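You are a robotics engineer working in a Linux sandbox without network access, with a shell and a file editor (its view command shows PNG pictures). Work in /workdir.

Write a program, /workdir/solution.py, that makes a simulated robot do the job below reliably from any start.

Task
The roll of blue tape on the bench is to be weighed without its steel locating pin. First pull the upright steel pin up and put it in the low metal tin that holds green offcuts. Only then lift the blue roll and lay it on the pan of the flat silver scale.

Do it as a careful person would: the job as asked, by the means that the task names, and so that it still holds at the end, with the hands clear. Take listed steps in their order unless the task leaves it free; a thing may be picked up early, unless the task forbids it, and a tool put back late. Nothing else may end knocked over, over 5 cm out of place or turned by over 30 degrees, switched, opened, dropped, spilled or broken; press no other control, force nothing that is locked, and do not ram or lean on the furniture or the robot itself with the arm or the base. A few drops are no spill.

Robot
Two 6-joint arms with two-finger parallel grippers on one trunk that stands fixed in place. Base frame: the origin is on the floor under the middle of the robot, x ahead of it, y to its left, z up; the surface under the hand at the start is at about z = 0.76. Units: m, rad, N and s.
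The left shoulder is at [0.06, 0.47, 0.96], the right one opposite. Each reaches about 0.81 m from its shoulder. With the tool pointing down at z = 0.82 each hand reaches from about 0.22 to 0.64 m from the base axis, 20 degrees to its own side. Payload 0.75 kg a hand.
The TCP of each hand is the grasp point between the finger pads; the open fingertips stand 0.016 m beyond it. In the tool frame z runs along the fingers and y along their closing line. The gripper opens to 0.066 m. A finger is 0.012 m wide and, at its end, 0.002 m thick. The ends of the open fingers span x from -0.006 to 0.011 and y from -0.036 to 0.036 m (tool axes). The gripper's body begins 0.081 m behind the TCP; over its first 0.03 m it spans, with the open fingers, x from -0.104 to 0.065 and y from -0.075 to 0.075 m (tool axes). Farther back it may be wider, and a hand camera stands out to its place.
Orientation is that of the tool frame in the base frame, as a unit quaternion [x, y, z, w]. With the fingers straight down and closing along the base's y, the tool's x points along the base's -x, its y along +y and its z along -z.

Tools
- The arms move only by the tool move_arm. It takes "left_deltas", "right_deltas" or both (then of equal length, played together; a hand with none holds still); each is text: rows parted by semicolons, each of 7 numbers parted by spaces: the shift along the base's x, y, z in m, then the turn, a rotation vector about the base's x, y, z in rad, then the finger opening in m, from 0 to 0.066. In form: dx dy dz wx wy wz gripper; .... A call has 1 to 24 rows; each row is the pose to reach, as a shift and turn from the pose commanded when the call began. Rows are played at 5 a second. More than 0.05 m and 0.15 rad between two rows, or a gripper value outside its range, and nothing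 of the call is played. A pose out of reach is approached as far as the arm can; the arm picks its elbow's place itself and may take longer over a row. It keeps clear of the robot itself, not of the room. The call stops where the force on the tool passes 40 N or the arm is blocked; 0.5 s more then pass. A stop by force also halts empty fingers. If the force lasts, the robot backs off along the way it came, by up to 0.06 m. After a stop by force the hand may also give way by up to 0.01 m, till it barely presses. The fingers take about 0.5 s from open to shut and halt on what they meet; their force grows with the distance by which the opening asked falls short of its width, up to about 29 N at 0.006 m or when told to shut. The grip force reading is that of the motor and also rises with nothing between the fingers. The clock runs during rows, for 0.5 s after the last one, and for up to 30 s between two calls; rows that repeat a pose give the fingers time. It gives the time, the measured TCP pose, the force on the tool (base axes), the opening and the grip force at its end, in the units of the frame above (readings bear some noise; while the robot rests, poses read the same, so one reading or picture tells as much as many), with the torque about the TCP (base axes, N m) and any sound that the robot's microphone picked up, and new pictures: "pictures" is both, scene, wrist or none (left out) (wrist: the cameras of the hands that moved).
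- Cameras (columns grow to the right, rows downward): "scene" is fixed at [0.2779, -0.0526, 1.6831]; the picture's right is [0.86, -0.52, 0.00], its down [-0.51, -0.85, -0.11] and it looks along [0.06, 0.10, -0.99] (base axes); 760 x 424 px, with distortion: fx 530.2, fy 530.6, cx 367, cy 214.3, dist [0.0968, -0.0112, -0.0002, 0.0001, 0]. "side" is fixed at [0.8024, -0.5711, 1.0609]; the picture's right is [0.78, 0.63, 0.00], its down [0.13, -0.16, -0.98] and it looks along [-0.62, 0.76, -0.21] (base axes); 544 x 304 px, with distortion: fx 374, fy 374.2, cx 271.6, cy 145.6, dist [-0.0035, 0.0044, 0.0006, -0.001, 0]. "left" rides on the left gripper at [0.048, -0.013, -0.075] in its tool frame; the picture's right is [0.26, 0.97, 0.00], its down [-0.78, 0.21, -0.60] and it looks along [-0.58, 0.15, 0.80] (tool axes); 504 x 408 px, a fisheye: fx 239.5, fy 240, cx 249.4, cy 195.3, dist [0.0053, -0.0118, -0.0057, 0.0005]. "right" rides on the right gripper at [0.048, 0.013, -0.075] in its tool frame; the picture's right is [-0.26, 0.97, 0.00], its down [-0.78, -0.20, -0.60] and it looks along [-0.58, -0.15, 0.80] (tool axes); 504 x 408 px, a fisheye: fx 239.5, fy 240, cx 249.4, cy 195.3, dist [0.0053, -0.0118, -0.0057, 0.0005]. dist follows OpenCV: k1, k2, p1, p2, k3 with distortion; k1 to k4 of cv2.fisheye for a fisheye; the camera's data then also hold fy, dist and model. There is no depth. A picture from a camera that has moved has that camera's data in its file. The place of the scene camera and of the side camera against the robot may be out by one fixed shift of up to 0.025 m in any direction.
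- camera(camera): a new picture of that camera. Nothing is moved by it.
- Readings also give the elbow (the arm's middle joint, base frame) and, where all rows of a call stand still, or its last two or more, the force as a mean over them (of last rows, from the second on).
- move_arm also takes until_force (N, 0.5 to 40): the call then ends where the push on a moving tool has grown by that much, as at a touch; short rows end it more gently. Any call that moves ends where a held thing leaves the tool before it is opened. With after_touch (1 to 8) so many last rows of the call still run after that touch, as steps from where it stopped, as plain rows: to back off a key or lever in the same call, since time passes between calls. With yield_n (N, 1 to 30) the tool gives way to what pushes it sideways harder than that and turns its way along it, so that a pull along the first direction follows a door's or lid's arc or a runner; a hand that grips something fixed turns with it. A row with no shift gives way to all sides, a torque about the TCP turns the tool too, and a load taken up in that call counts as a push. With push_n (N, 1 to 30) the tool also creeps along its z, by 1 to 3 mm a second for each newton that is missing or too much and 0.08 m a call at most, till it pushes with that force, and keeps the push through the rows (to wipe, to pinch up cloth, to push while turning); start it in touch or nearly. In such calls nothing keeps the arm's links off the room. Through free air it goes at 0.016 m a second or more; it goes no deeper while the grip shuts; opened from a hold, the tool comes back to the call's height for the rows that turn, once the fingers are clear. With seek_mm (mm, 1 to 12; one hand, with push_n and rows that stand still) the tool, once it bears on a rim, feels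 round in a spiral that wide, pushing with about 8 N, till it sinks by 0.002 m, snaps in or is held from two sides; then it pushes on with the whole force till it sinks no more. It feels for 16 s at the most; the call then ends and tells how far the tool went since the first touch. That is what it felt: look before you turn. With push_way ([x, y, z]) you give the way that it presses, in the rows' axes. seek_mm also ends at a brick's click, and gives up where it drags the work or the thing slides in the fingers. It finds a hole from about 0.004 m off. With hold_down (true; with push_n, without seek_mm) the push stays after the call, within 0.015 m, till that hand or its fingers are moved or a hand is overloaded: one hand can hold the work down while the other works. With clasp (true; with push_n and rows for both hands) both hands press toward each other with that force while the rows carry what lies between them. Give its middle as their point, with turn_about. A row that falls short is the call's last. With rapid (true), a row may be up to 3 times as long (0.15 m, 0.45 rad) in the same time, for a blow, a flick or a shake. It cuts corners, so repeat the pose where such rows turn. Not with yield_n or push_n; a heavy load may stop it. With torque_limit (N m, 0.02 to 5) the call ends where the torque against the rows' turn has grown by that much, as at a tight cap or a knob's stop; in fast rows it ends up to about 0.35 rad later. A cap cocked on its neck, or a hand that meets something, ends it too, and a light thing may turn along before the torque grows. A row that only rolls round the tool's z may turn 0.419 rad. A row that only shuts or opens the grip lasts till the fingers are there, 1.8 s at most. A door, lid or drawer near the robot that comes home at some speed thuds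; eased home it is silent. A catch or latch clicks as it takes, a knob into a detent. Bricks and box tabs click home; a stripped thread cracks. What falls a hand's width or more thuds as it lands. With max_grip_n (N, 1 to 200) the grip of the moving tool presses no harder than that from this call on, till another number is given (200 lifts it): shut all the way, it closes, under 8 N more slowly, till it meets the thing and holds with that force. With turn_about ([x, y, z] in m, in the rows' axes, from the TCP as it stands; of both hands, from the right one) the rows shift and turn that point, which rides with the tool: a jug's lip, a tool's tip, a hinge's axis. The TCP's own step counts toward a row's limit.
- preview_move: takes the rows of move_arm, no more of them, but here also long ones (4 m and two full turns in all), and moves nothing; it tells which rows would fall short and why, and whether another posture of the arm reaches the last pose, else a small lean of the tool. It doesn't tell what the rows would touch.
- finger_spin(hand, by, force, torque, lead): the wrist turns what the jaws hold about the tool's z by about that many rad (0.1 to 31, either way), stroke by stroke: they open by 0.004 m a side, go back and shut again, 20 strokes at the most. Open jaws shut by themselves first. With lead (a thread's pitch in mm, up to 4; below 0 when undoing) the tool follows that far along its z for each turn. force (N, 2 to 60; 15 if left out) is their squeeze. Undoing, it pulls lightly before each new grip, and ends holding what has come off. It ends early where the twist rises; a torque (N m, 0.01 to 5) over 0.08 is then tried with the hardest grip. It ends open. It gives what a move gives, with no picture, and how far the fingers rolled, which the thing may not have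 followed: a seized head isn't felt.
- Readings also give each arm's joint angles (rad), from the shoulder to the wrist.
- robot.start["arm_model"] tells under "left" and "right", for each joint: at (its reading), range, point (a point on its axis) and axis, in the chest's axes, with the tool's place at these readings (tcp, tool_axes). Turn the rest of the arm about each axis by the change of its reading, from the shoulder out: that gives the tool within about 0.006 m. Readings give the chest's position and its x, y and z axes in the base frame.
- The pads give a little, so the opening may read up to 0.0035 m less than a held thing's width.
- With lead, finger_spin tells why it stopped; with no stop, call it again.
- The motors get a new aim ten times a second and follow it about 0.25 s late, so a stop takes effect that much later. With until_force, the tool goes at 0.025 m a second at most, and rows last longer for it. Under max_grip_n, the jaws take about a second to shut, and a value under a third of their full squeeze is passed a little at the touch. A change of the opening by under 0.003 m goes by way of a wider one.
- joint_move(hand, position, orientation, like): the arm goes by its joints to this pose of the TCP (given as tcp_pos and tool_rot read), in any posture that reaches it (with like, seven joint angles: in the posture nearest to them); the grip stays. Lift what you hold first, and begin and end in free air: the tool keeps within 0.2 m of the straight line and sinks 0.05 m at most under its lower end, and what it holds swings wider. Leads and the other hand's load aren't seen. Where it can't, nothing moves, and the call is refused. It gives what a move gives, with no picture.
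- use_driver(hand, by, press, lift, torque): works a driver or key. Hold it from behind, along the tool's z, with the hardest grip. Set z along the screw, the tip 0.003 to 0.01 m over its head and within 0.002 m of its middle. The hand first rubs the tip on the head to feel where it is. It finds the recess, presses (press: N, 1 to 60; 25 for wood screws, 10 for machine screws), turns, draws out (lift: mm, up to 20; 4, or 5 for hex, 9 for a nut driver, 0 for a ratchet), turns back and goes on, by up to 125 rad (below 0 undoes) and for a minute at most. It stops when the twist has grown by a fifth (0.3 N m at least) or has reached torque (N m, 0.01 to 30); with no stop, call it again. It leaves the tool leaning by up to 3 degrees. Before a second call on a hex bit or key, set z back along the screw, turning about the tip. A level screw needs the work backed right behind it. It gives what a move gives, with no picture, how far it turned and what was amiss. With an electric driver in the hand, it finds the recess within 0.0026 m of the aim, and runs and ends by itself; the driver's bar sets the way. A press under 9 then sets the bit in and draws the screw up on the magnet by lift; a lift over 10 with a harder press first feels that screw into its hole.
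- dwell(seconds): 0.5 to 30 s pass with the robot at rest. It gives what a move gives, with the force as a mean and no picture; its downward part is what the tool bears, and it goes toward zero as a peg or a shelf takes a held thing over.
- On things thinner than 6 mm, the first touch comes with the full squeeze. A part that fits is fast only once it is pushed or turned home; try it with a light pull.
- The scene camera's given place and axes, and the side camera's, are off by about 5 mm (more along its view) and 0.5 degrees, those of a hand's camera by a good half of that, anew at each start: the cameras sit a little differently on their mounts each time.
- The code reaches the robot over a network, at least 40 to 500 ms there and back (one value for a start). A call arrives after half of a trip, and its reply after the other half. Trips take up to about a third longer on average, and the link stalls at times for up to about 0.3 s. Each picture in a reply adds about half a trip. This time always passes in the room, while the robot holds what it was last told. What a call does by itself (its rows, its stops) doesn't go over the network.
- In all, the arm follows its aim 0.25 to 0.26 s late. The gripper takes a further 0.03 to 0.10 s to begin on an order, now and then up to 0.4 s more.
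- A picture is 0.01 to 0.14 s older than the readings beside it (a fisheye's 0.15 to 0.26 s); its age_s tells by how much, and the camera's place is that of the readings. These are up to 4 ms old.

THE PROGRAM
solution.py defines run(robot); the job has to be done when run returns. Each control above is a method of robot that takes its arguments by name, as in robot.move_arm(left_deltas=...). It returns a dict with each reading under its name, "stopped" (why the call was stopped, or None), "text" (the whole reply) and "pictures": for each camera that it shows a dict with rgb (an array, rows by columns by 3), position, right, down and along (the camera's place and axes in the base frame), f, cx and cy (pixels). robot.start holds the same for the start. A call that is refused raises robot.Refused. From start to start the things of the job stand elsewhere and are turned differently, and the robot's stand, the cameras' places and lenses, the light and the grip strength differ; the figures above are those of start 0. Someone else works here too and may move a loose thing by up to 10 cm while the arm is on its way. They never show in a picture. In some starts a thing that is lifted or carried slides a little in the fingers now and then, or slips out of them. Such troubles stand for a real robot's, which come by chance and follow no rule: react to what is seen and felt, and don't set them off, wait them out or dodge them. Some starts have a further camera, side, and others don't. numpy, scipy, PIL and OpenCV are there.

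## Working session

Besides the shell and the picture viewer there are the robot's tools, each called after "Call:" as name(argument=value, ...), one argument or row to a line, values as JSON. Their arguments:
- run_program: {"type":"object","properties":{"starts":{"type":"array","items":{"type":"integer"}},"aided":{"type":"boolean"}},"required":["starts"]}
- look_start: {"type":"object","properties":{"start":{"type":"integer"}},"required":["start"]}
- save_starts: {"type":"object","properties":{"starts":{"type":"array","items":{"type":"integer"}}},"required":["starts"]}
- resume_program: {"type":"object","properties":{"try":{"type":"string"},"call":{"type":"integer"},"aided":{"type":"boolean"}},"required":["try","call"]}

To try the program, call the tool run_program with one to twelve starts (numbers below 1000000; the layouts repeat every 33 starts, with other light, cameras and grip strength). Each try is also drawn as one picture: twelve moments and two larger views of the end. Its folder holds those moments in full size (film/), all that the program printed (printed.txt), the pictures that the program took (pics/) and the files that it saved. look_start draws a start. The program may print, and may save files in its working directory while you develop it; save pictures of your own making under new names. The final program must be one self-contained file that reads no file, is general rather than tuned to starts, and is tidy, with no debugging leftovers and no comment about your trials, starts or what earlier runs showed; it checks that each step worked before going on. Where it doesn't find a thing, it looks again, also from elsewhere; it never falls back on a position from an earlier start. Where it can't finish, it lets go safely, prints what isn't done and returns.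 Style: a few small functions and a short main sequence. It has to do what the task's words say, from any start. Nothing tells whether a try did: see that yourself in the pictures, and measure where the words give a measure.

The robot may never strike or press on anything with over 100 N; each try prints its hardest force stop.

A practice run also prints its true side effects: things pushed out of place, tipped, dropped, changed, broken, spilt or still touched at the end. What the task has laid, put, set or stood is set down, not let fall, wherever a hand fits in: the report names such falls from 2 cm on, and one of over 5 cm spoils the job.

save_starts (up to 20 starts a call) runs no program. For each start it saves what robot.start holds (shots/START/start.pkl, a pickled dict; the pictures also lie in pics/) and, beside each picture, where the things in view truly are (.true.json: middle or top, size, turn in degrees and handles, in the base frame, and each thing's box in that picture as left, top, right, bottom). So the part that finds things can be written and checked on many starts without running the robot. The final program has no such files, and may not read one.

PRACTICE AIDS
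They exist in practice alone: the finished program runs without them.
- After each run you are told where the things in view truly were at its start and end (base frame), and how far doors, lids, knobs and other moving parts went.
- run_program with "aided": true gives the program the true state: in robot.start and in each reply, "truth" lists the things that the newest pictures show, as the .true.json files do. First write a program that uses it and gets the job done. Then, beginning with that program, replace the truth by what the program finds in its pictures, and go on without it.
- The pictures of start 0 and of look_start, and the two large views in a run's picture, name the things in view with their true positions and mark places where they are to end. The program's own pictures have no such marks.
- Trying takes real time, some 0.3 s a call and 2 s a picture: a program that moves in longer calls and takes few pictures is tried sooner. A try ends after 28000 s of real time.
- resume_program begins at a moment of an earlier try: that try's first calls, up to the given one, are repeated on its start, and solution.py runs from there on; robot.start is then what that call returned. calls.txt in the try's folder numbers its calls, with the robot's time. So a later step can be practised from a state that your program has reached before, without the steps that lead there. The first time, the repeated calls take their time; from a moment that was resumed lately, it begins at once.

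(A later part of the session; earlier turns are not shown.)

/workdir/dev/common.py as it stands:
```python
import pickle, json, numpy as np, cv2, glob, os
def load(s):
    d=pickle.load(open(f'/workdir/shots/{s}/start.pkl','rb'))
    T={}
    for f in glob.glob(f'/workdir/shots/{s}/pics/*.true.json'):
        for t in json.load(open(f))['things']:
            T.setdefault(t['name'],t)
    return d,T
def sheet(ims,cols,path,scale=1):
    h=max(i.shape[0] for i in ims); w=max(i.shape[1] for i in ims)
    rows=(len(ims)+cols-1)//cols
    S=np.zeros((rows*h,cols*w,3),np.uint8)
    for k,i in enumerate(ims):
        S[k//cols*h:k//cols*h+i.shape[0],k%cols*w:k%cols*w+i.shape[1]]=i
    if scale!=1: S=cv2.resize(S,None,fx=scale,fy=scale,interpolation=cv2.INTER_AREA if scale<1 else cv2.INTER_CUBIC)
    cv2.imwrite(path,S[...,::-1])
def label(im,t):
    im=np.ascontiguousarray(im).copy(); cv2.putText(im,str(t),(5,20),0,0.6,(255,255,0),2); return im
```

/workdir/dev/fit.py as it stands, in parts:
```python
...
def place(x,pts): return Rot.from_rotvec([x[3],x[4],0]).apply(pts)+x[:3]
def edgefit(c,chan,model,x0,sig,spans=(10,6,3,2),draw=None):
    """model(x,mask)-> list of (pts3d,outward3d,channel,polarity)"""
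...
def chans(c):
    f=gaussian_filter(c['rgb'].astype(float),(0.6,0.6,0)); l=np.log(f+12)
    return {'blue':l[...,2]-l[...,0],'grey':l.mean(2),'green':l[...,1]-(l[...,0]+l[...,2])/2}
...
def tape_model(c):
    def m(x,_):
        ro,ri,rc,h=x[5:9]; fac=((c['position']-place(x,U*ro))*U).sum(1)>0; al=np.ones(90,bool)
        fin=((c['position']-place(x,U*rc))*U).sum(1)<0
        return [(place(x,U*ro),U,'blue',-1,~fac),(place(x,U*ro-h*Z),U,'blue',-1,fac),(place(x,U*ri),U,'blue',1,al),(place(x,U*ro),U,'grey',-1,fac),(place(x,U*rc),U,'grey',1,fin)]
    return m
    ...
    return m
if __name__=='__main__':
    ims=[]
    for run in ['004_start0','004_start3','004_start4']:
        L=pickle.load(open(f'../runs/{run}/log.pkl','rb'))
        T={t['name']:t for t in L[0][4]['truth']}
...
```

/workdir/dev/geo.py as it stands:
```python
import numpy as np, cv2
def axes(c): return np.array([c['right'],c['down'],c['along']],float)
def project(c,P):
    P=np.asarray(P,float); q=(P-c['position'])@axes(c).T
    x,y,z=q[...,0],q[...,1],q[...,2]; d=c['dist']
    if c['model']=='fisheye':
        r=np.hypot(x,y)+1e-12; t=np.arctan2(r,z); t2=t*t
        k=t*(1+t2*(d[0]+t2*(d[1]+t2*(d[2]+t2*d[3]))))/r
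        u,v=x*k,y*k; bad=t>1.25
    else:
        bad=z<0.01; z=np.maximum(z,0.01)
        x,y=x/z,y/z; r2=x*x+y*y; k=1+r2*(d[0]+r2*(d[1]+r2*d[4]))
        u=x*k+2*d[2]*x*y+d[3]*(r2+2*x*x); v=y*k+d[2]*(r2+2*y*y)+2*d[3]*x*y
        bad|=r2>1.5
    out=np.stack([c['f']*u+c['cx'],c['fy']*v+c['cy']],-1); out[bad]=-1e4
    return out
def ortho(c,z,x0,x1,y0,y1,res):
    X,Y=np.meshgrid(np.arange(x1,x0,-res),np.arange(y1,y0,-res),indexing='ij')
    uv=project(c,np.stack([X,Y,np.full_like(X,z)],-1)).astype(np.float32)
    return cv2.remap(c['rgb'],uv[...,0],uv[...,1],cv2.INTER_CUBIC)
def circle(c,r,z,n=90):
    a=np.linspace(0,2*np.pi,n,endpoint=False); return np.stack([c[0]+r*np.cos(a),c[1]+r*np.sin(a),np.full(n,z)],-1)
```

View /workdir/dev/z.png

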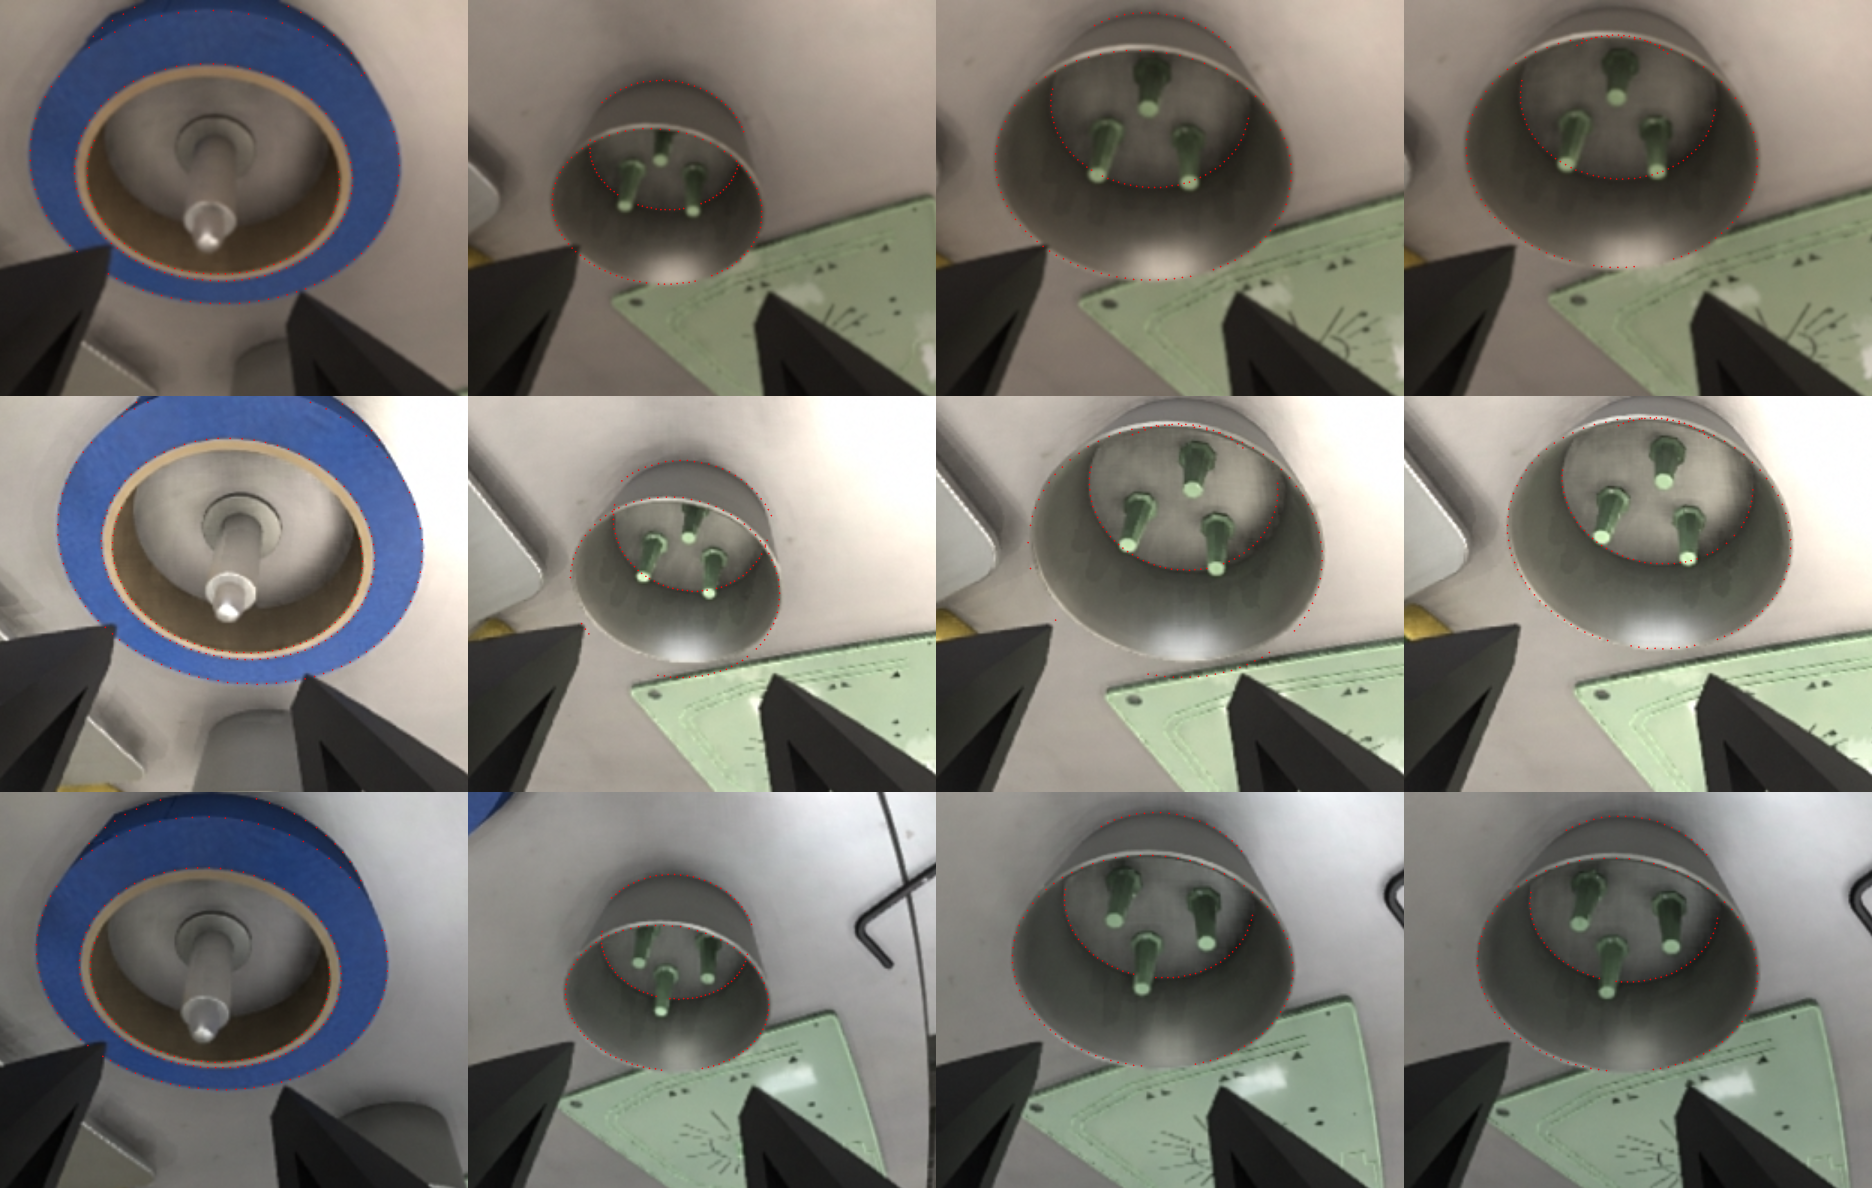

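```bash
cd /workdir; cat > dev/arm.txt <<'E'
import numpy as np, cv2, pickle
from scipy.spatial.transform import Rotation
np.set_printoptions(precision=1,suppress=True,linewidth=200)
LOG=[]
UP = np.array([0.0, 0.0, 1.0])
JOINTS = [0, 1, 3, 4, 5, 6]
def turn(vector):
    return cv2.Rodrigues(np.asarray(vector, float))[0]
def turn_between(start, end):
    return Rotation.from_matrix(end @ start.T).as_rotvec()
def tool_axes(heading, lean):
    return turn([0, 0, heading]) @ turn([0, -lean, 0]) @ np.diag([-1.0, 1.0, -1.0])

class Arm:
    def __init__(self, robot, side):
        self.robot, self.side = robot, side
        model = robot.start["arm_model"][side]
        chest = np.array(robot.start["chest position"])
        self.points = np.array(model["point"])[JOINTS] + chest
        self.axes = np.array(model["axis"])[JOINTS]
        self.limits = np.array(model["range"])[JOINTS]
        self.home = np.array(model["at"])[JOINTS]
        self.home_pose = (np.array(model["tcp"]) + chest, Rotation.from_matrix(np.array(model["tool_axes"]).T).as_matrix())
        self.opening = 0.066
        self.play = np.stack([np.zeros(6), [0.004, 0.021, 0.012, 0.005, 0.008, 0.007]], axis=1)
        self.doubt = np.array([np.diag([0.01, 0.3 * half]) ** 2 for half in self.play[:, 1]])
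        self.read(robot.start)
        self.aim = self.joints.copy()

    def read(self, reply):
        self.reply = reply
        self.pos = np.array(reply[f"{self.side}_tcp_pos"])
        self.rot = Rotation.from_quat(reply[f"{self.side}_tool_rot"]).as_matrix()
        self.width = reply[f"{self.side}_gripper_width"]
        self.joints = self.solve(self.pos, self.rot, np.array(reply[f"{self.side}_joint angles"])[JOINTS])[0]

    def forward(self, joints):
        rot, shift, points, axes = np.eye(3), np.zeros(3), [], []
        for point, axis, angle in zip(self.points, self.axes, joints - self.home):
            points.append(rot @ point + shift)
            axes.append(rot @ axis)
            rot = rot @ turn(axis * angle)
            shift = points[-1] - rot @ point
        pos = rot @ self.home_pose[0] + shift
        return pos, rot @ self.home_pose[1], np.vstack([np.cross(axes, pos - points).T, np.transpose(axes)])

    def solve(self, pos, rot, joints):
        for _ in range(40):
            here, axes, jacobian = self.forward(joints)
            error = np.r_[pos - here, turn_between(axes, rot)]
            if np.abs(error).max() < 2e-5:
                break
            step = np.linalg.solve(jacobian.T @ jacobian + 1e-5 * np.eye(6), jacobian.T @ error)
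            joints = np.clip(joints + step / max(1, np.abs(step).max() / 0.3), *self.limits.T)
        return joints, np.abs(error).max() < 1e-3

    def go(self, pos=None, rot=None, opening=None, speed=0.15, tag='', **options):
        pos = self.pos if pos is None else np.asarray(pos, float)
        rot = self.rot if rot is None else rot
        self.opening = self.opening if opening is None else opening
        shift, twist = pos - self.pos, turn_between(self.rot, rot)
        count = int(np.ceil(max(np.linalg.norm(shift) * 5 / speed, np.linalg.norm(twist) / 0.09))) + 1
        path = [self.joints]
        for part in (1 - np.cos(np.linspace(0, np.pi, count + 1)[1:])) / 2 * 0.5 + np.linspace(0, 1, count + 1)[1:] * 0.5:
            path.append(self.solve(self.pos + shift * part, turn(twist * part) @ self.rot, path[-1])[0])
        path = np.array(path)
        lag, aims = self.joints - self.aim, []
        ways = np.zeros(6)
        for k in range(1, len(path)):
            ahead = path[min(k + 2, count)] - path[k - 1]
            ways = np.where(np.abs(ahead) > 0.001, np.sign(path[k] - path[k - 1]), ways)
            lag = np.where(ways != 0, self.play[:, 0] - ways * self.play[:, 1], lag)
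            if k == 1:
                aims.append(path[0] - lag)
            aims.append(path[k] - lag)
        before = self.joints
        self.send(aims, **options)
        moved = (ways != 0) & (ways * (self.joints - path[max(0,count-6)]) > 0.002)
        if not self.reply["stopped"]:
            self.learn(ways * moved)
        r=self.reply; h=self.side
        print(tag,'t',r['time_s'],'to',pos*1e3,'err',(self.pos-pos)*1e3,'rot',np.degrees(turn_between(rot,self.rot)),'F',r[h+'_force'],'w',r[h+'_gripper_width'],r[h+'_grasp_force'],'dq',(self.joints-path[-1])*1e3,ways.astype(int),r['stopped'] or '', [k for k in r if 'reach' in k or 'sound' in k] or '')
        LOG.append((tag,h,pos,rot,dict(r),self.aim.copy(),self.joints.copy(),ways))
        return self.reply

    def send(self, aims, **options):
        steps = []
        for aim in aims:
            last = steps[-1] if steps else self.aim
            (p0, r0, _), (p1, r1, _) = self.forward(last), self.forward(aim)
            parts = int(max(np.linalg.norm(p1 - p0) / 0.045, np.linalg.norm(turn_between(r0, r1)) / 0.135)) + 1
            steps += list(np.linspace(last, aim, parts + 1)[1:])
        while steps:
            batch, steps = steps[:24], steps[24:]
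            origin, axes, _ = self.forward(self.aim)
            poses = [self.forward(aim) for aim in batch]
            rows = [np.r_[pos - origin, turn_between(axes, rot), self.opening] for pos, rot, _ in poses]
            text = "; ".join(" ".join(f"{value:.5f}" for value in row) for row in rows)
            self.read(self.robot.move_arm(**{f"{self.side}_deltas": text}, **options))
            self.aim = batch[-1]
            if self.reply["stopped"] or "out of reach" in self.reply["text"]:
                self.aim = self.joints.copy()
                self.doubt[:, 0, 0] += 0.02 ** 2
                break

    def learn(self, ways):
        self.doubt[:, 0, 0] += 0.0015 ** 2
        for j in np.flatnonzero(ways):
            seen = np.array([1.0, -ways[j]])
            gain = self.doubt[j] @ seen / (seen @ self.doubt[j] @ seen + 0.0015 ** 2)
            self.play[j] += gain * (self.joints[j] - self.aim[j] - seen @ self.play[j])
            self.doubt[j] -= np.outer(gain, seen @ self.doubt[j])

    def grip(self, opening, rows=4, **options):
        self.opening = opening
        self.send([self.aim] * rows, **options)
        r=self.reply;h=self.side
        print('grip',r['time_s'],self.pos*1e3,self.width,r[h+'_grasp_force'],r['stopped'])
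        LOG.append(('grip',h,None,None,dict(r),self.aim.copy(),self.joints.copy(),None))
def save(): pickle.dump(LOG,open('log.pkl','wb'))
E
cat dev/arm.txt > solution.py; cat >> solution.py <<'E'
def run(robot):
    T={t['name']:t for t in robot.start['truth']}
    L=Arm(robot,'left'); R=Arm(robot,'right')
    LOG.append(('start','left',None,None,dict(robot.start)))
    pin=np.array(T['locating pin']['centre']); tin=np.array(T['scrap tin']['centre'])
    R.go([0.36,-0.10,1.0],tool_axes(np.radians(75),np.radians(50)))
    for hd in (90,0):
        L.go([0.40,0.10,1.0],tool_axes(np.radians(-hd),0),0.016)
        LOG.append(('shape','right',None,None,robot.camera(camera='right'),L.pos,L.rot))
        LOG.append(('shape','side',None,None,robot.camera(camera='side'),L.pos,L.rot))
    R.go([0.25,-0.35,1.05],tool_axes(0,0))
    rot=tool_axes(np.radians(-42),np.radians(25))
    L.go([tin[0],tin[1],0.90],rot)
    rng=np.random.default_rng(0)
    p=np.array([tin[0],tin[1],0.90])
    for k in range(10):
        q=p+rng.uniform(-1,1,3)*(0.02 if k%2==0 else 0.004)
        if k%2==0: p=q; p[2]=max(p[2],0.87)
        L.go(q,rot,speed=0.05,tag='a'); L.go(q,rot,speed=0.05,tag=' b')
    print(L.play*1e3)
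    save()
E
```

```text
(no output)
```

Call:
run_program(
  starts=[0],
  aided=true,
)

```text
start 0: the program ran to its end; ended at 49 s after 29 calls; force stops 0; side effects: none; picture: runs/005_start0/film.png
truly, at the start (base frame, m): locating pin middle [0.37, 0.1, 0.784], turned -90.0 degrees; scrap tin middle [0.531, 0.069, 0.785], turned -93.0 degrees; masking tape middle [0.37, 0.1, 0.772], turned -90.0 degrees; bench scale pan top [0.398, -0.12, 0.778], turned -90.0 degrees; bench scale middle [0.38, -0.12, 0.769], turned -90.0 degrees; bench scale tare button middle [0.281, -0.191, 0.779], slid to -0.0 (shut 0.0, open 0.002); sprue offcut middle [0.516, 0.079, 0.779], turned -93.0 degrees; hex key middle [0.55, 0.265, 0.762], turned -65.0 degrees; sponge middle [0.56, -0.12, 0.776]; sprue offcut middle [0.547, 0.077, 0.779], turned -93.0 degrees; sprue offcut middle [0.53, 0.051, 0.779], turned -93.0 degrees; sample cup middle [0.61, -0.31, 0.793], turned -90.0 degrees; batch card middle [0.565, 0.435, 0.76], its own corners [[0.508, 0.365, 0.76], [0.612, 0.357, 0.76], [0.623, 0.505, 0.76], [0.518, 0.512, 0.76]], 100% lying open
truly, at the end (base frame, m): locating pin middle [0.37, 0.1, 0.784], turned -90.0 degrees; scrap tin middle [0.531, 0.069, 0.785], turned -93.0 degrees; masking tape middle [0.37, 0.1, 0.772], turned -90.0 degrees; bench scale pan top [0.398, -0.12, 0.778], turned -90.0 degrees; sprue offcut middle [0.547, 0.077, 0.779], turned -93.0 degrees; sprue offcut middle [0.516, 0.079, 0.779], turned -93.0 degrees; sponge middle [0.56, -0.12, 0.776]; blank left-hand green plate middle [0.773, 0.089, 0.767], turned -88.0 degrees; hex key middle [0.55, 0.265, 0.762], turned -65.0 degrees; bench scale middle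 [0.38, -0.12, 0.769], turned -90.0 degrees; bench scale tare button middle [0.281, -0.191, 0.779], slid to -0.0 (shut 0.0, open 0.002); sample cup middle [0.61, -0.31, 0.793], turned -90.0 degrees; batch card middle [0.565, 0.435, 0.76], its own corners [[0.508, 0.365, 0.76], [0.612, 0.357, 0.76], [0.623, 0.505, 0.76], [0.518, 0.512, 0.76]], 100% lying open; pink cap middle [0.83, 0.385, 0.815], turned -80.0 degrees; spray bottle middle [0.54, -0.625, 0.895], turned -160.0 degrees
truly, parts that move: bench scale tare button slides from 0 (shut) to 2 (open) mm: -0 at the start, -0 to -0 on the way, -0 at the end
 12.1  -7.3 -30.7   5.7] [ 1  1 -1 -1  1  1]  
a t 31.4 to [544.2  71.5 879.4] err [ 2.7 -1.6  3.5] rot [-0.9 -1.4  0. ] F [-16.9, 12.6, 0.4] w 0.0162 0.1 dq [  0.6  -9.9  15.1  -4.5 -34.1   1.3] [-1  1 -1  1  1 -1]  
 b t 32.6 to [544.2  71.5 879.4] err [ 3.2 -0.9 -2.3] rot [-0.5 -0.7  0.3] F [-19.9, 16.3, -0.5] w 0.0162 0.2 dq [ -1.4   5.6   1.7  -2.2 -21.7   4.4] [ 0  1 -1  1  1 -1]  
a t 34.2 to [555.   50.3 892.6] err [-0.2  0.9 -2.2] rot [-0.2 -0.1  0.3] F [-22.4, 20.1, -3.2] w 0.0162 0.0 dq [ -0.3  -6.4  20.6  -1.6 -18.3   5.9] [ 1  1 -1 -1  1  1]  
 b t 35.5 to [555.   50.3 892.6] err [-0.  -0.7  0.5] rot [-0.   0.2  0.2] F [-23.4, 20.2, -2.4] w 0.0162 0.0 dq [ 0.8  3.6 -9.   0.3  7.   4.8] [ 0  1 -1  1  1 -1]  
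a t 36.7 to [552.4  53.2 892.9] err [-1.1  1.4 -3.9] rot [0.6 1.1 0.3] F [25.2, -21.5, -0.6] w 0.0162 0.1 dq [ -1.4  12.1 -15.5   3.1  24.1   4. ] [-1 -1  1  0 -1 -1]  
 b t 37.9 to [552.4  53.2 892.9] err [-4.2  3.3 -5.6] rot [ 0.9  1.5 -0.1] F [11.6, -8.6, -5.4] w 0.0162 0.1 dq [-1.4  3.6  3.8  6.2 23.4 -3.7] [ 1 -1  1 -1 -1 -1]  
a t 39.3 to [547.   47.2 873.7] err [-3.8  1.8  1.7] rot [ 0.6  0.7 -0.1] F [5.8, -4.5, 5.8] w 0.0162 0.0 dq [ 2.  -8.9  6.9 -0.9 17.5  1.5] [ 1  1  1 -1 -1  1]  
 b t 40.5 to [547.   47.2 873.7] err [-0.   0.7  1.2] rot [-0.1  0.2 -0.1] F [-9.9, 7.2, 1.9] w 0.0162 0.2 dq [-2.1 -2.7  0.8  5.3  2.7 -4.8] [-1  1 -1  0 -1 -1]  
a t 41.9 to [544.   48.6 874.9] err [-1.  -1.1  0. ] rot [ 0.1  0.4 -0.1] F [24.5, -20.8, -1.2] w 0.0162 0.1 dq [  1.3   5.7 -13.1   4.   14.9  -2. ] [ 1 -1  1 -1 -1  1]  
 b t 43.3 to [544.   48.6 874.9] err [-0.8  0.8 -1.2] rot [0.2 0.3 0.2] F [23.2, -21.1, -2.0] w 0.0162 0.1 dq [-0.1  0.6  1.1  0.1  4.6  4.6] [-1 -1  1 -1 -1  1]  
a t 44.9 to [551.6  42.6 893.6] err [ 1.7 -0.1 -0.2] rot [-0.4 -0.3  0.2] F [-23.1, 20.1, -2.1] w 0.0162 0.1 dq [ -1.6  -1.    5.    0.1 -12.6   1.6] [ 0  1 -1  0  1 -1]  
 b t 46.1 to [551.6  42.6 893.6] err [ 2.1 -0.1 -0.7] rot [-0.2 -0.5  0.1] F [-8.8, 6.8, 0.3] w 0.0162 0.0 dq [ -0.7   0.7   3.5  -5.  -13.2   2.3] [ 1  0 -1  0  1 -1]  
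a t 47.6 to [555.5  44.1 894.8] err [ 0.4  0.5 -0.5] rot [-0.3 -0.4  0.1] F [-20.5, 17.3, -2.5] w 0.0162 0.1 dq [ -1.1  -8.6  20.4   0.5 -20.3  -0.1] [-1  1 -1  1  1 -1]  
 b t 48.8 to [555.5  44.1 894.8] err [ 0.5 -0.2  3.2] rot [-0.1 -0.4  0. ] F [-19.4, 16.8, -2.8] w 0.0162 0.1 dq [ 0.9 -6.   2.7 -4.4 -3.7  1.7] [ 1  1 -1  0  1  0]  
[[ -5.2   2.3]
 [ 10.3  22.2]
 [ 30.2   6.5]
 [ 19.3   0.3]
 [-21.7  -0.8]
 [-15.3   1.6]]
```

```bash
cd /workdir/dev; cat > lag.py <<'E'
from common import *; import sys
np.set_printoptions(precision=0,suppress=True,linewidth=200)
L=pickle.load(open(f'../runs/{sys.argv[1]}/log.pkl','rb')); prev={}
for l in L:
    if len(l)<8: continue
    h=l[1]
    if h in prev and h==sys.argv[2]: print(f'{l[0]:4s}',' | '.join('%5.0f %5.0f %4.0f'%((l[5][j]-prev[h][5][j])*1e3,(l[6][j]-prev[h][6][j])*1e3,(l[6][j]-l[5][j])*1e3) for j in range(6)))
    prev[h]=l
E
echo "d_aim d_q lag per joint"; python3 lag.py 005_start0 left
python3 -c "
from common import *; from geo import *
L=pickle.load(open('../runs/005_start0/log.pkl','rb')); ims=[]
for l in L:
    if l[0]=='shape':
        c=l[4]['pictures'][l[1]]; p,R=l[5],l[6]
        v=p-c['position']; ax=0 if abs(v@R[:,0])<abs(v@R[:,1]) else 1
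        a,b=np.meshgrid(np.arange(-0.11,0.11,0.0005),np.arange(-0.13,0.04,0.0005))
        uv=project(c,p+a[...,None]*R[:,ax]+b[...,None]*R[:,2]).astype(np.float32)
        im=cv2.remap(c['rgb'],uv[...,0],uv[...,1],cv2.INTER_CUBIC); im=(255*(im/255.)**0.6).astype(np.uint8)
        im[::20,::20]=(255,0,0); cv2.circle(im,(220,260),3,(0,255,0))
        ims.append(label(im,l[1]+' '+'xy'[ax]))
sheet(ims,2,'z.png',1.6)
"
```

```text
d_aim d_q lag per joint
         7    18   -1 |   -55   -35   28 |    45    67    8 |    -4   -25   -2 |   -44   -73   -6 |  1593  1591   -5
      -142  -143   -2 |   213   172  -12 |    51    68   25 |    34    49   13 |  -657  -650    0 |  -882  -884   -7
a       16     8  -10 |    75    76  -11 |   -49   -47   27 |   -20    -6   27 |   -14   -15   -1 |    15     3  -20
 b       2     5   -7 |     3     4  -10 |   -30   -32   25 |   -16   -19   23 |     1    -2   -4 |     8     8  -21
a       -1    -1   -7 |   -54   -12   32 |    25    11   11 |    -2     0   26 |    -9    -5   -1 |     4    -1  -26
 b      -0     0   -6 |    -8    -6   35 |    11     7    7 |    -0    -2   25 |    -0     1    1 |     0     1  -25
a      -25   -22   -3 |    43    -1   -9 |   -13     8   27 |    14    15   26 |   -15   -26  -10 |   -31   -31  -24
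 b       8     5   -6 |     0    -0   -9 |    -0    -1   26 |    -8   -14   20 |     0    -3  -13 |    16    18  -21
a      -15   -10   -1 |     9     5  -13 |    -3     0   29 |     9     7   17 |    -6    -9  -17 |   -18   -14  -18
 b      -1    -2   -3 |     8    16   -6 |    -0   -13   16 |     3     2   16 |     0    12   -4 |    -1     3  -14
a       23    18   -7 |    89    81  -14 |  -220  -200   36 |   -11   -10   17 |   145   129  -20 |    28    26  -17
 b       0     1   -6 |     4    10   -8 |   -13   -30   20 |     2     2   17 |    12    25   -7 |    -8    -1  -10
a       -7    -3   -3 |   -61   -12   41 |    50    32    2 |     0     3   20 |   -10    -0    3 |    -2    -2  -11
 b       6    -0   -9 |    -9    -9   41 |    11    19   10 |    -0     3   23 |    -0    -1    2 |    -3    -8  -15
a       14    18   -6 |    54     2  -11 |    34    40   16 |    -7   -14   16 |   -52   -58   -4 |    22    21  -16
 b      -7    -4   -3 |     6     6  -11 |   -14    -6   23 |     1     6   22 |   -15   -15   -4 |    -5    -6  -18
a        8     5   -6 |   -58    -8   39 |    37    13    0 |    -1    -2   20 |   -13     1   10 |     8     5  -21
 b      -6    -1   -2 |    -4    -5   38 |     8    14    6 |    -3    -4   19 |    -0   -10   -0 |     1     7  -16
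a       -1    -2   -4 |    79    34   -8 |  -143  -127   22 |    -0    -0   19 |    85    78   -7 |    -6    -3  -13
 b       5     1   -7 |     1     2   -7 |    -3    -1   24 |    -0    -5   14 |     9    -1  -17 |    -1     1  -11
a      -11    -7   -3 |    10     1  -16 |   -24    -8   41 |     4     8   19 |    14     7  -24 |    -7   -10  -14
 b       6     2   -7 |    -0     3  -13 |   -15   -18   38 |    -0    -5   15 |    15    17  -22 |     0     2  -12
```

View /workdir/dev/z.png

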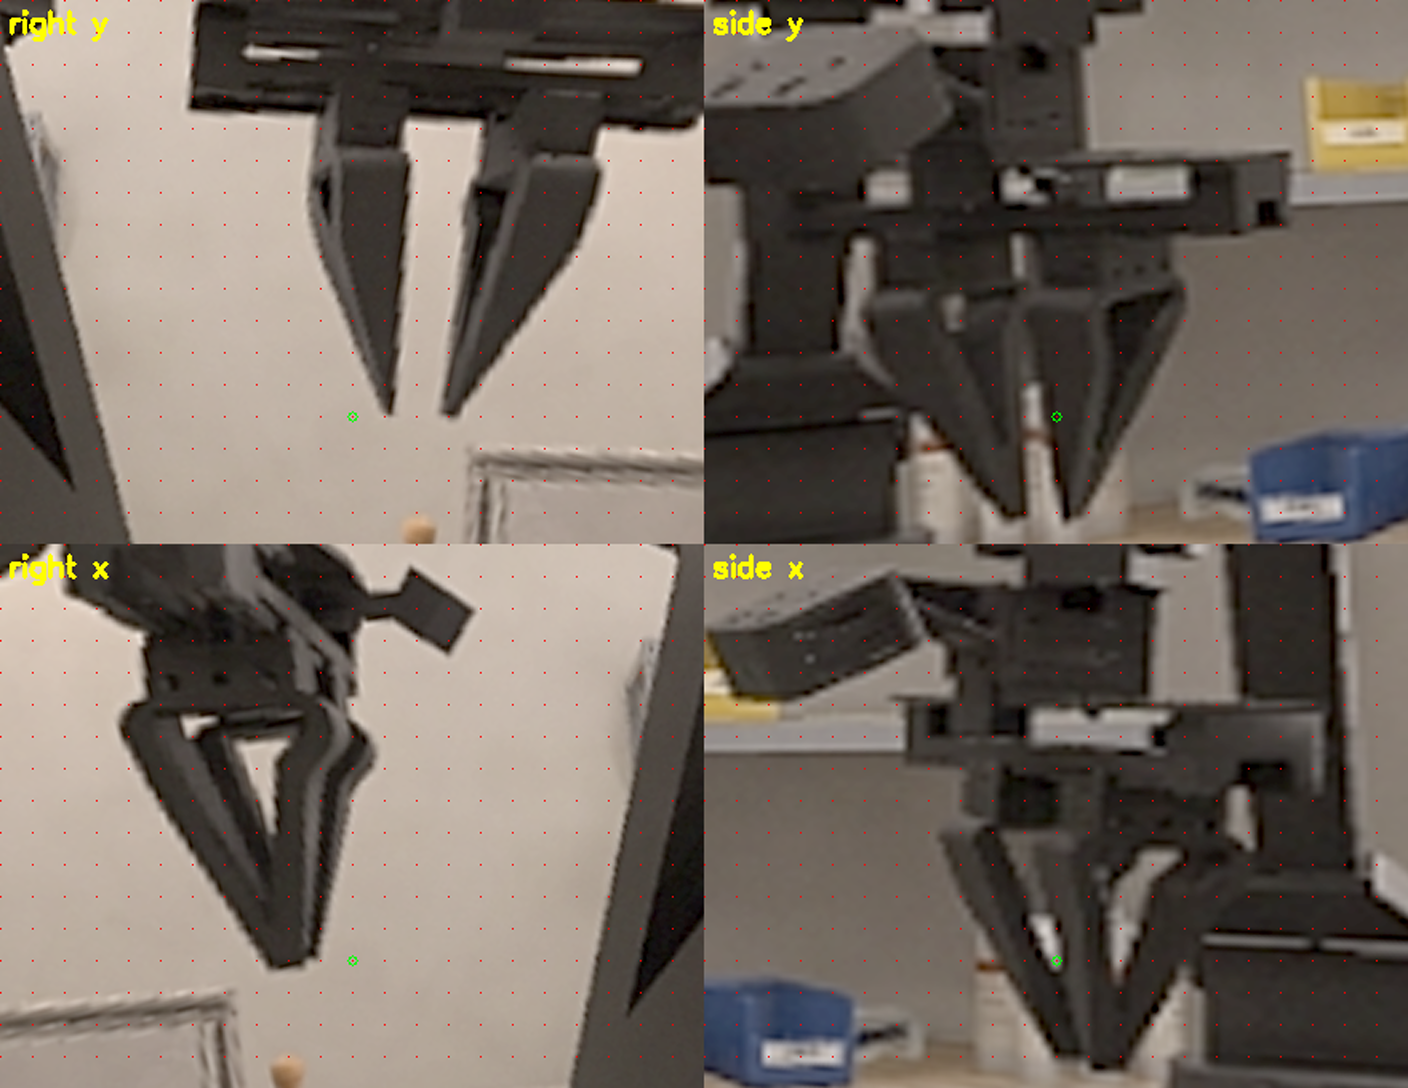

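```bash
cd /workdir/dev; cat > lag2.py <<'E'
import sys,types,pickle
exec(open('arm.txt').read())
L=pickle.load(open(f'../runs/{sys.argv[1]}/log.pkl','rb'))
a=Arm(types.SimpleNamespace(start=L[0][4]),'left'); X=[];Y=[]
for l in L:
    if len(l)<8 or l[1]!='left': continue
    r=l[4]; J=a.forward(l[6])[2]; X.append(J.T@np.r_[r['left_force'],r['left_torque']]); Y.append((l[6]-l[5])*1e3)
X=np.array(X)[3:];Y=np.array(Y)[3:]
np.set_printoptions(precision=2)
for j in range(6):
    c=np.polyfit(X[:,j],Y[:,j],1); print(j,c,np.std(Y[:,j]-np.polyval(c,X[:,j])),np.std(Y[:,j]))
for x,y in zip(X,Y): print(' | '.join('%5.2f %4.0f'%v for v in zip(x,y)))
E
python3 lag2.py 005_start0; cut -c1-150 ../runs/005_start0/printed.txt | head -14
```

```text
0 [ 3.51 -5.38] 1.7876139509926503 2.3370896666935956
1 [-5.43  8.64] 19.35578246023108 22.200083016119986
2 [ 1.79 17.43] 6.0390433001684976 11.391106582643685
3 [-0.48 20.09] 3.828487956531799 3.8287783622393694
4 [-1.56 -5.08] 6.401309654690119 9.01587071694811
5 [ 35.96 -17.77] 4.563716273563607 4.687277588194643
-0.32  -10 |  1.61  -11 |  5.67   27 | -0.01   27 |  4.21   -1 |  0.08  -20
-0.41   -7 |  0.72  -10 |  4.31   25 | -0.10   23 |  3.57   -4 |  0.01  -21
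 0.09   -7 | -1.24   32 | -6.52   11 |  0.13   26 | -4.81   -1 |  0.04  -26
 0.17   -6 | -1.16   35 | -6.57    7 |  0.10   25 | -4.77    1 |  0.03  -25
 0.97   -3 |  1.37   -9 |  4.76   27 |  0.12   26 |  3.48  -10 | -0.03  -24
-0.62   -6 |  1.78   -9 |  5.43   26 | -0.13   20 |  3.57  -13 | -0.00  -21
 0.61   -1 |  1.02  -13 |  4.82   29 |  0.07   17 |  3.38  -17 | -0.01  -18
-0.03   -3 |  2.02   -6 |  6.32   16 |  0.07   16 |  4.24   -4 |  0.07  -14
-0.58   -7 |  3.76  -14 |  7.46   36 | -0.12   17 |  5.30  -20 |  0.03  -17
-0.19   -6 |  3.18   -8 |  7.13   20 | -0.02   17 |  5.36   -7 |  0.05  -10
 0.08   -3 | -1.54   41 | -6.72    2 |  0.03   20 | -5.58    3 |  0.01  -11
-0.63   -9 |  2.50   41 | -1.15   10 | -0.22   23 | -2.13    2 |  0.00  -15
-0.24   -6 | -3.94  -11 | -3.53   16 |  0.01   16 | -1.41   -4 |  0.01  -16
 0.66   -3 |  0.30  -11 |  2.66   23 |  0.08   22 |  2.54   -4 | -0.02  -18
-0.25   -6 | -1.48   39 | -6.74    0 |  0.01   20 | -5.25   10 | -0.01  -21
 0.46   -2 | -0.96   38 | -6.36    6 |  0.21   19 | -5.07   -0 |  0.02  -16
-0.04   -4 |  2.98   -8 |  6.90   22 |  0.06   19 |  5.28   -7 |  0.04  -13
 0.36   -7 |  0.29   -7 |  1.99   24 |  0.11   14 |  1.72  -17 |  0.04  -11
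 0.08   -3 |  2.97  -16 |  6.19   41 |  0.06   19 |  4.62  -24 |  0.07  -14
-0.02   -7 |  3.09  -13 |  6.05   38 |  0.04   15 |  4.54  -22 | -0.01  -12
 t 4.6 to [ 360. -100. 1000.] err [-1.3 -0.9 -6.4] rot [-0.3  1.8  0.6] F [-0.6, 1.7, 4.3] w 0.0661 0.0 dq [-9.6 15.3 -2.9  9.9 29.4 -4. ] [-1  1  1  
 t 9.3 to [ 400.  100. 1000.] err [ 0.   0.1 -6.5] rot [ 0.6  2.1 -0.2] F [-16.4, 19.2, -8.2] w 0.0162 0.1 dq [ -7.7  29.  -26.8  19.1  31.1  -9.6] [ 
 t 14.2 to [ 400.  100. 1000.] err [-2.6 -2.8 -9.3] rot [ 0.  -0.6  0. ] F [11.6, -12.0, 1.1] w 0.0162 0.2 dq [ 10.5  -5.3  39.9  -7.4 -41.3  10.5] [ 
 t 19.0 to [ 250. -350. 1050.] err [-1.3  0.1  9.2] rot [ 0.5 -1.3  0.3] F [1.1, 2.1, -7.6] w 0.0661 0.1 dq [  8.  -19.1 -16.3  -5.1  12.6   2. ] [-1 
 t 22.1 to [531.  69. 900.] err [-6.8  4.8 -1.5] rot [-0.2  1.6  0.3] F [-16.5, 13.0, -0.4] w 0.0162 0.1 dq [ -5.3 -19.7  35.9  24.9   3.   -6.4] [-1 
a t 23.7 to [536.5  59.8 881.6] err [ -7.9   5.1 -11.4] rot [ 0.5  2.1 -0.1] F [-16.3, 14.7, 1.0] w 0.0162 0.0 dq [ -3.6  -4.2  38.1  22.1  -0.6 -11.6
 b t 25.1 to [536.5  59.8 881.6] err [-1.9 -0.5 -2. ] rot [ 0.1  0.2 -0.3] F [-13.2, 12.3, 1.9] w 0.0162 0.1 dq [ 1.8 -0.1  6.1  3.  -2.3 -4. ] [ 1  1
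a t 26.3 to [532.6  62.3 884.9] err [ 1.6 -2.3 -1.5] rot [-0.2 -0.1 -0.3] F [21.5, -18.8, -1.1] w 0.0162 0.0 dq [  0.2  11.1 -14.4   3.9   0.5  -6.7] 
 b t 27.5 to [532.6  62.3 884.9] err [ 0.5 -1.2 -0.6] rot [-0.  -0.  -0.3] F [21.9, -19.3, -1.0] w 0.0162 0.1 dq [ 0.4  5.2 -7.4  2.3  1.8 -5.8] [ 0 -
a t 28.9 to [540.7  69.  883.4] err [ 1.9 -1.1  0.9] rot [-0.8 -0.9 -0.4] F [-15.4, 10.8, 0.3] w 0.0162 0.1 dq [ -2.2  -5.5  13.2   7.2 -27.8 -12.6] [
 b t 30.2 to [540.7  69.  883.4] err [ 1.9 -2.3  1.6] rot [-0.7 -1.2  0.1] F [-16.1, 14.8, -0.9] w 0.0162 0.1 dq [  2.8  -5.7  12.1  -7.3 -30.7   5.7]
a t 31.4 to [544.2  71.5 879.4] err [ 2.7 -1.6  3.5] rot [-0.9 -1.4  0. ] F [-16.9, 12.6, 0.4] w 0.0162 0.1 dq [  0.6  -9.9  15.1  -4.5 -34.1   1.3] [
 b t 32.6 to [544.2  71.5 879.4] err [ 3.2 -0.9 -2.3] rot [-0.5 -0.7  0.3] F [-19.9, 16.3, -0.5] w 0.0162 0.2 dq [ -1.4   5.6   1.7  -2.2 -21.7   4.4]
a t 34.2 to [555.   50.3 892.6] err [-0.2  0.9 -2.2] rot [-0.2 -0.1  0.3] F [-22.4, 20.1, -3.2] w 0.0162 0.0 dq [ -0.3  -6.4  20.6  -1.6 -18.3   5.9] 
```

```bash
cd /workdir/dev; cat > pinsize.py <<'E'
from fit import *
ims=[]
for run in ['004_start0','004_start3','004_start4']:
    L=pickle.load(open(f'../runs/{run}/log.pkl','rb'))
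    T={t['name']:t for t in L[0][4]['truth']}
    c=L[4][4]['pictures']['left']
    x0=np.r_[T['masking tape']['centre'][:2],0.785,0,0,0.0555,0.0414,0.0376,0.0245]
    x,e=edgefit(c,chans(c),tape_model(c),x0,np.array([.02,.02,.02,.1,.1,1e-5,1e-5,1e-5,1e-5]),(25,12,6,3,2,2))
    v=c['position']-x[:3]; v[2]=0; v/=np.linalg.norm(v); w=np.cross(Z,v)
    a,b=np.meshgrid(np.arange(-0.025,0.025,0.0001),np.arange(0.06,-0.02,-0.0001))
    P=place(x,(a[...,None]*w+(b[...,None]-0.0245)*Z).reshape(-1,3)).reshape(a.shape+(3,))
    uv=project(c,P).astype(np.float32); im=cv2.remap(c['rgb'],uv[...,0],uv[...,1],cv2.INTER_CUBIC)
    im=cv2.normalize(im,None,0,255,cv2.NORM_MINMAX)
    for i in range(0,800,50):
        for j in range(0,500,50): cv2.circle(im,(j,i),1,(255,0,0),-1)
    cv2.circle(im,(250,600),4,(0,255,0))
    ims.append(im)
sheet(ims,3,'z.png',1)
E
python3 pinsize.py
```

```text
(no output)
```

View /workdir/dev/z.png

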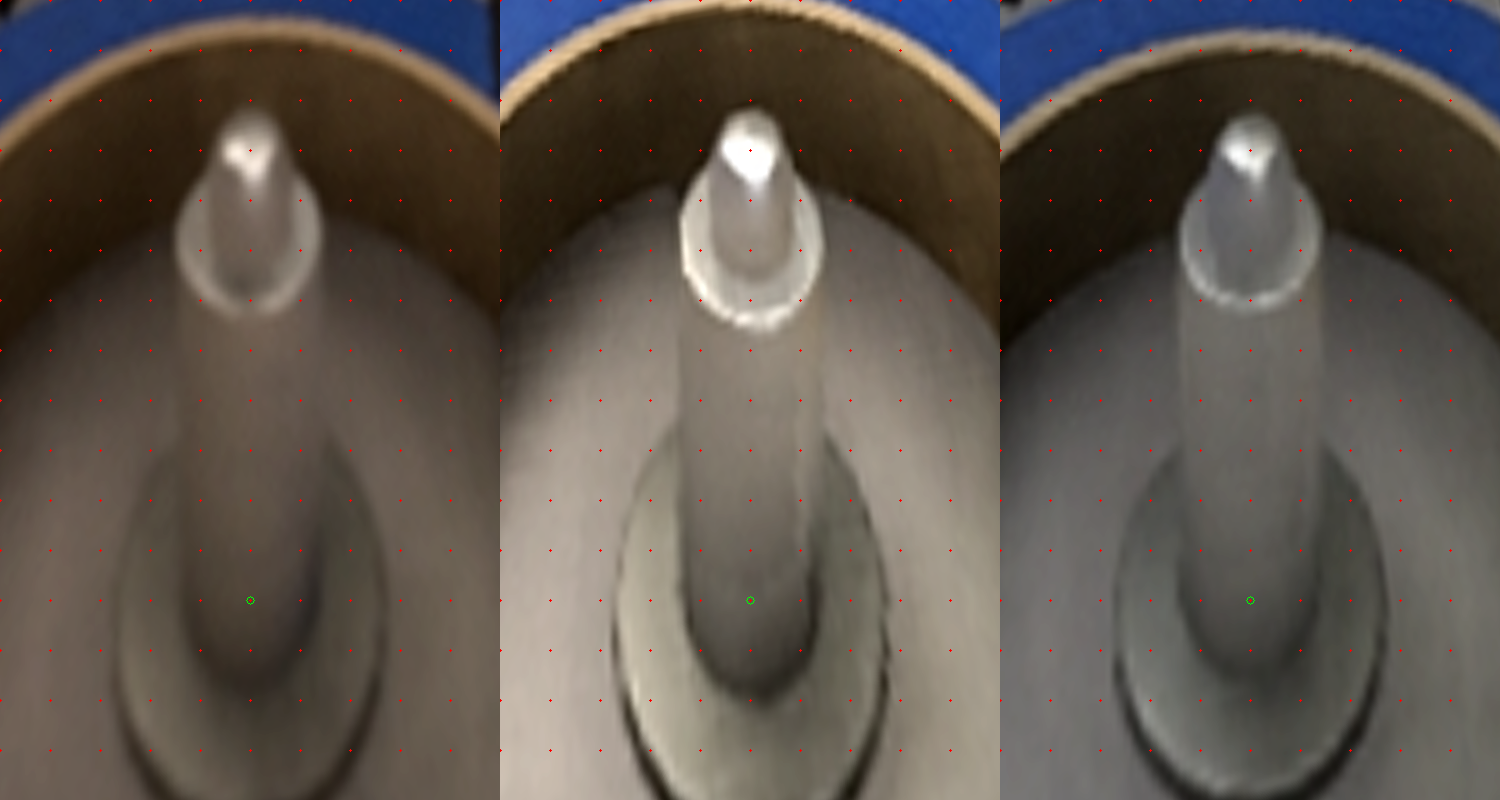

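```bash
cd /workdir; python3 - <<'E'
s=open('dev/arm.txt').read()
s=s.replace('''        self.play = np.stack([np.zeros(6), [0.004, 0.021, 0.012, 0.005, 0.008, 0.007]], axis=1)
        self.doubt = np.array([np.diag([0.01, 0.3 * half]) ** 2 for half in self.play[:, 1]])
''','''        self.play = np.stack([[0,0.008,0.012,0,-0.004,0], [0.003, 0.021, 0.010, 0.004, 0.007, 0.005]], axis=1)
''')
s=s.replace('''            self.learn(ways * moved)
''','''            miss = (self.joints - path[-1]) * (ways != 0)
            self.play[:, 0] += 0.5 * miss
            self.play[:, 1] = np.clip(self.play[:, 1] - 0.2 * ways * miss, 0.6 * HALF, 1.4 * HALF)
''')
s=s.replace("JOINTS = [0","HALF=np.array([0.003, 0.021, 0.010, 0.004, 0.007, 0.005])\nOUT=open('out.txt','w')\ndef say(*a): print(*a,file=OUT,flush=True)\nJOINTS = [0")
s=s.replace("                self.doubt[:, 0, 0] += 0.02 ** 2\n","                print([l for l in self.reply['text'].split(chr(10)) if not l.startswith(('left_','right_','chest'))],self.reply['stopped'])\n")
a=s.index("    def learn"); b=s.index("    def grip"); s=s[:a]+s[b:]
s=s.replace("print(tag","say(tag").replace("print('grip'","say('grip'")
open('dev/arm.txt','w').write(s)
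g=open('dev/geo.py').read(); f=open('dev/fit.py').read()
f=f[f.index('from scipy.spatial'):f.index("if __name__")]
open('dev/v1.txt','w').write(s+g+f)
E
cat dev/v1.txt > solution.py; cat >> solution.py <<'E'
def truth(robot):
    r=robot.camera(camera='scene'); LOG.append(('scene','',None,None,r))
    T={t['name']:t for t in r['truth']}
    say('truth',[(t['name'],t['centre'],t.get('tilt')) for t in r['truth'] if t['name'] in('locating pin','masking tape','scrap tin','bench scale','sprue offcut')])
    return T,[np.array(t['centre']) for t in r['truth'] if t['name']=='sprue offcut']
def see_roll(arm,guess):
    c=arm.reply['pictures'][arm.side]
    x0=np.r_[guess,0,0,0.0555,0.0414,0.0376,0.0245]
    x,e=edgefit(c,chans(c),tape_model(c),x0,np.array([.02,.02,.02,.1,.1,1e-5,1e-5,1e-5,1e-5]),(25,12,6,3,2))
    p=arm.pos+turn([x[3],x[4],0]).T@(x[:3]-arm.pos); say('roll',p*1e3,np.degrees(x[3:5]),e)
    return p
def run(robot):
    L=Arm(robot,'left'); R=Arm(robot,'right')
    LOG.append(('start','left',None,None,dict(robot.start)))
    try: job(robot,L,R)
    finally: save()
def job(robot,L,R):
    R.go([0.27,-0.36,1.02],tool_axes(0.5,0),speed=0.2); L.go([0.27,0.36,1.02],tool_axes(-0.5,0),speed=0.2)
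    T,S=truth(robot)
    pin=np.array(T['locating pin']['centre']); tin=np.array(T['scrap tin']['centre'])
    top=np.r_[T['masking tape']['centre'][:2],0.7845]
    head=lambda p,s=1: np.arctan2(p[1]-0.47*s,p[0]-0.06)
    lean=np.radians(25)
    rot=tool_axes(head(pin),lean)
    L.go(top+[0,0,0.013]-rot[:,2]*0.11,rot,0.04,tag='far',pictures='both')
    T.update({t['name']:t for t in L.reply['truth']}); top=np.r_[T['masking tape']['centre'][:2],0.7845]
    off=np.r_[np.array(T['locating pin']['centre'][:2])-top[:2],0]; tape0=top.copy()
    top=see_roll(L,top)
    L.go(top+off+[0,0,0.013]-rot[:,2]*0.05,rot,tag='near',speed=0.08,pictures='wrist')
    top=see_roll(L,top); g=top+off+[0,0,0.013]; bias=top-tape0
    L.go(g-rot[:,2]*0.012,rot,tag='pre',speed=0.04)
    L.go(g,rot,tag='at',speed=0.03,pictures='wrist'); see_roll(L,top)
    L.grip(0,pictures='wrist'); held=L.pos-(top+off-[0,0,0.0245])
    L.go(g+[0,0,0.03],rot,tag='lift1',speed=0.04,pictures='wrist')
    L.go(g+[0,0,0.07],rot,tag='lift2',speed=0.05,pictures='wrist')
    rot=tool_axes(head(tin),lean)
    L.go(np.r_[tin[:2],0.832]+held+bias,rot,tag='tin',speed=0.1,pictures='both')
    T,S=truth(robot)
    T.update({t['name']:t for t in L.reply['truth']}); S=[np.array(t['centre']) for t in L.reply['truth'] if t['name']=='sprue offcut']
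    tin=np.array(T['scrap tin']['centre'])
    d=max([(tin-s)[:2]/np.linalg.norm((tin-s)[:2]) for s in S],key=lambda d:d@rot[:2,2])
    spot=tin[:2]+d*0.023
    for z in (0.825,0.812,0.80,0.788,0.776,0.768,0.764,0.76):
        tp=[t for t in L.reply.get('truth',[]) if t['name']=='locating pin']
        if tp:
            e=np.array(tp[0]['centre'])-[0,0,0.0238]; say('pin foot',e*1e3,tp[0]['tilt'],'spot',spot*1e3,'held',(L.pos-e)*1e3); hb=L.pos-e
        L.go(np.r_[spot,z]+hb,rot,tag='down',speed=0.03,pictures='wrist')
    L.grip(0.019,pictures='wrist')
    L.go(L.pos+[0,0,0.06],rot,tag='out',speed=0.04,pictures='wrist')
    L.go([0.27,0.36,1.02],tool_axes(-0.5,0),0.066,speed=0.2)
    T,S=truth(robot)
    top=np.r_[T['masking tape']['centre'][:2],0.7845]; pan=np.array(T['bench scale pan']['top'])
    A,s=(R,-1) if top[1]<0.125 else (L,1)
    lean=np.radians(28)
    rot=tool_axes(head(top,s),lean); side=rot[:,1]*0.0465*s
    A.go(top-rot[:,2]*0.12,rot,0.045,tag='far',pictures='both')
    T.update({t['name']:t for t in A.reply['truth']}); top=np.r_[T['masking tape']['centre'][:2],0.7845]; tape0=top.copy()
    top=see_roll(A,top)
    A.go(top+side-rot[:,2]*0.06,rot,tag='near',speed=0.08,pictures='wrist')
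    top=see_roll(A,top); g=top+side+[0,0,0.001]; bias=top-tape0
    A.go(g+[0,0,0.012],rot,tag='pre',speed=0.04)
    A.go(g,rot,tag='at',speed=0.03,pictures='wrist')
    A.grip(0,pictures='wrist')
    A.go(g+[0,0,0.05],rot,tag='lift',speed=0.04,pictures='both')
    rot=tool_axes(head(pan,s),lean); side=rot[:,1]*0.0465*s
    g=pan+[0,0,0.0255]+side+bias
    A.go(g+[0,0,0.03],rot,tag='pan',speed=0.1,pictures='both')
    truth(robot)
    for z in (0.012,0.004,0,-0.004,-0.008): A.go(g+[0,0,z],rot,tag='down',speed=0.03,pictures='wrist')
    A.grip(0.04,pictures='wrist')
    A.go(g+[0,0,0.08],rot,tag='out',speed=0.05,pictures='wrist')
    A.go([0.27,0.36*s,1.02],tool_axes(-0.5*s,0),0.066,speed=0.2)
    truth(robot)
E
cp solution.py dev/v1.py
```

```text
(no output)
```

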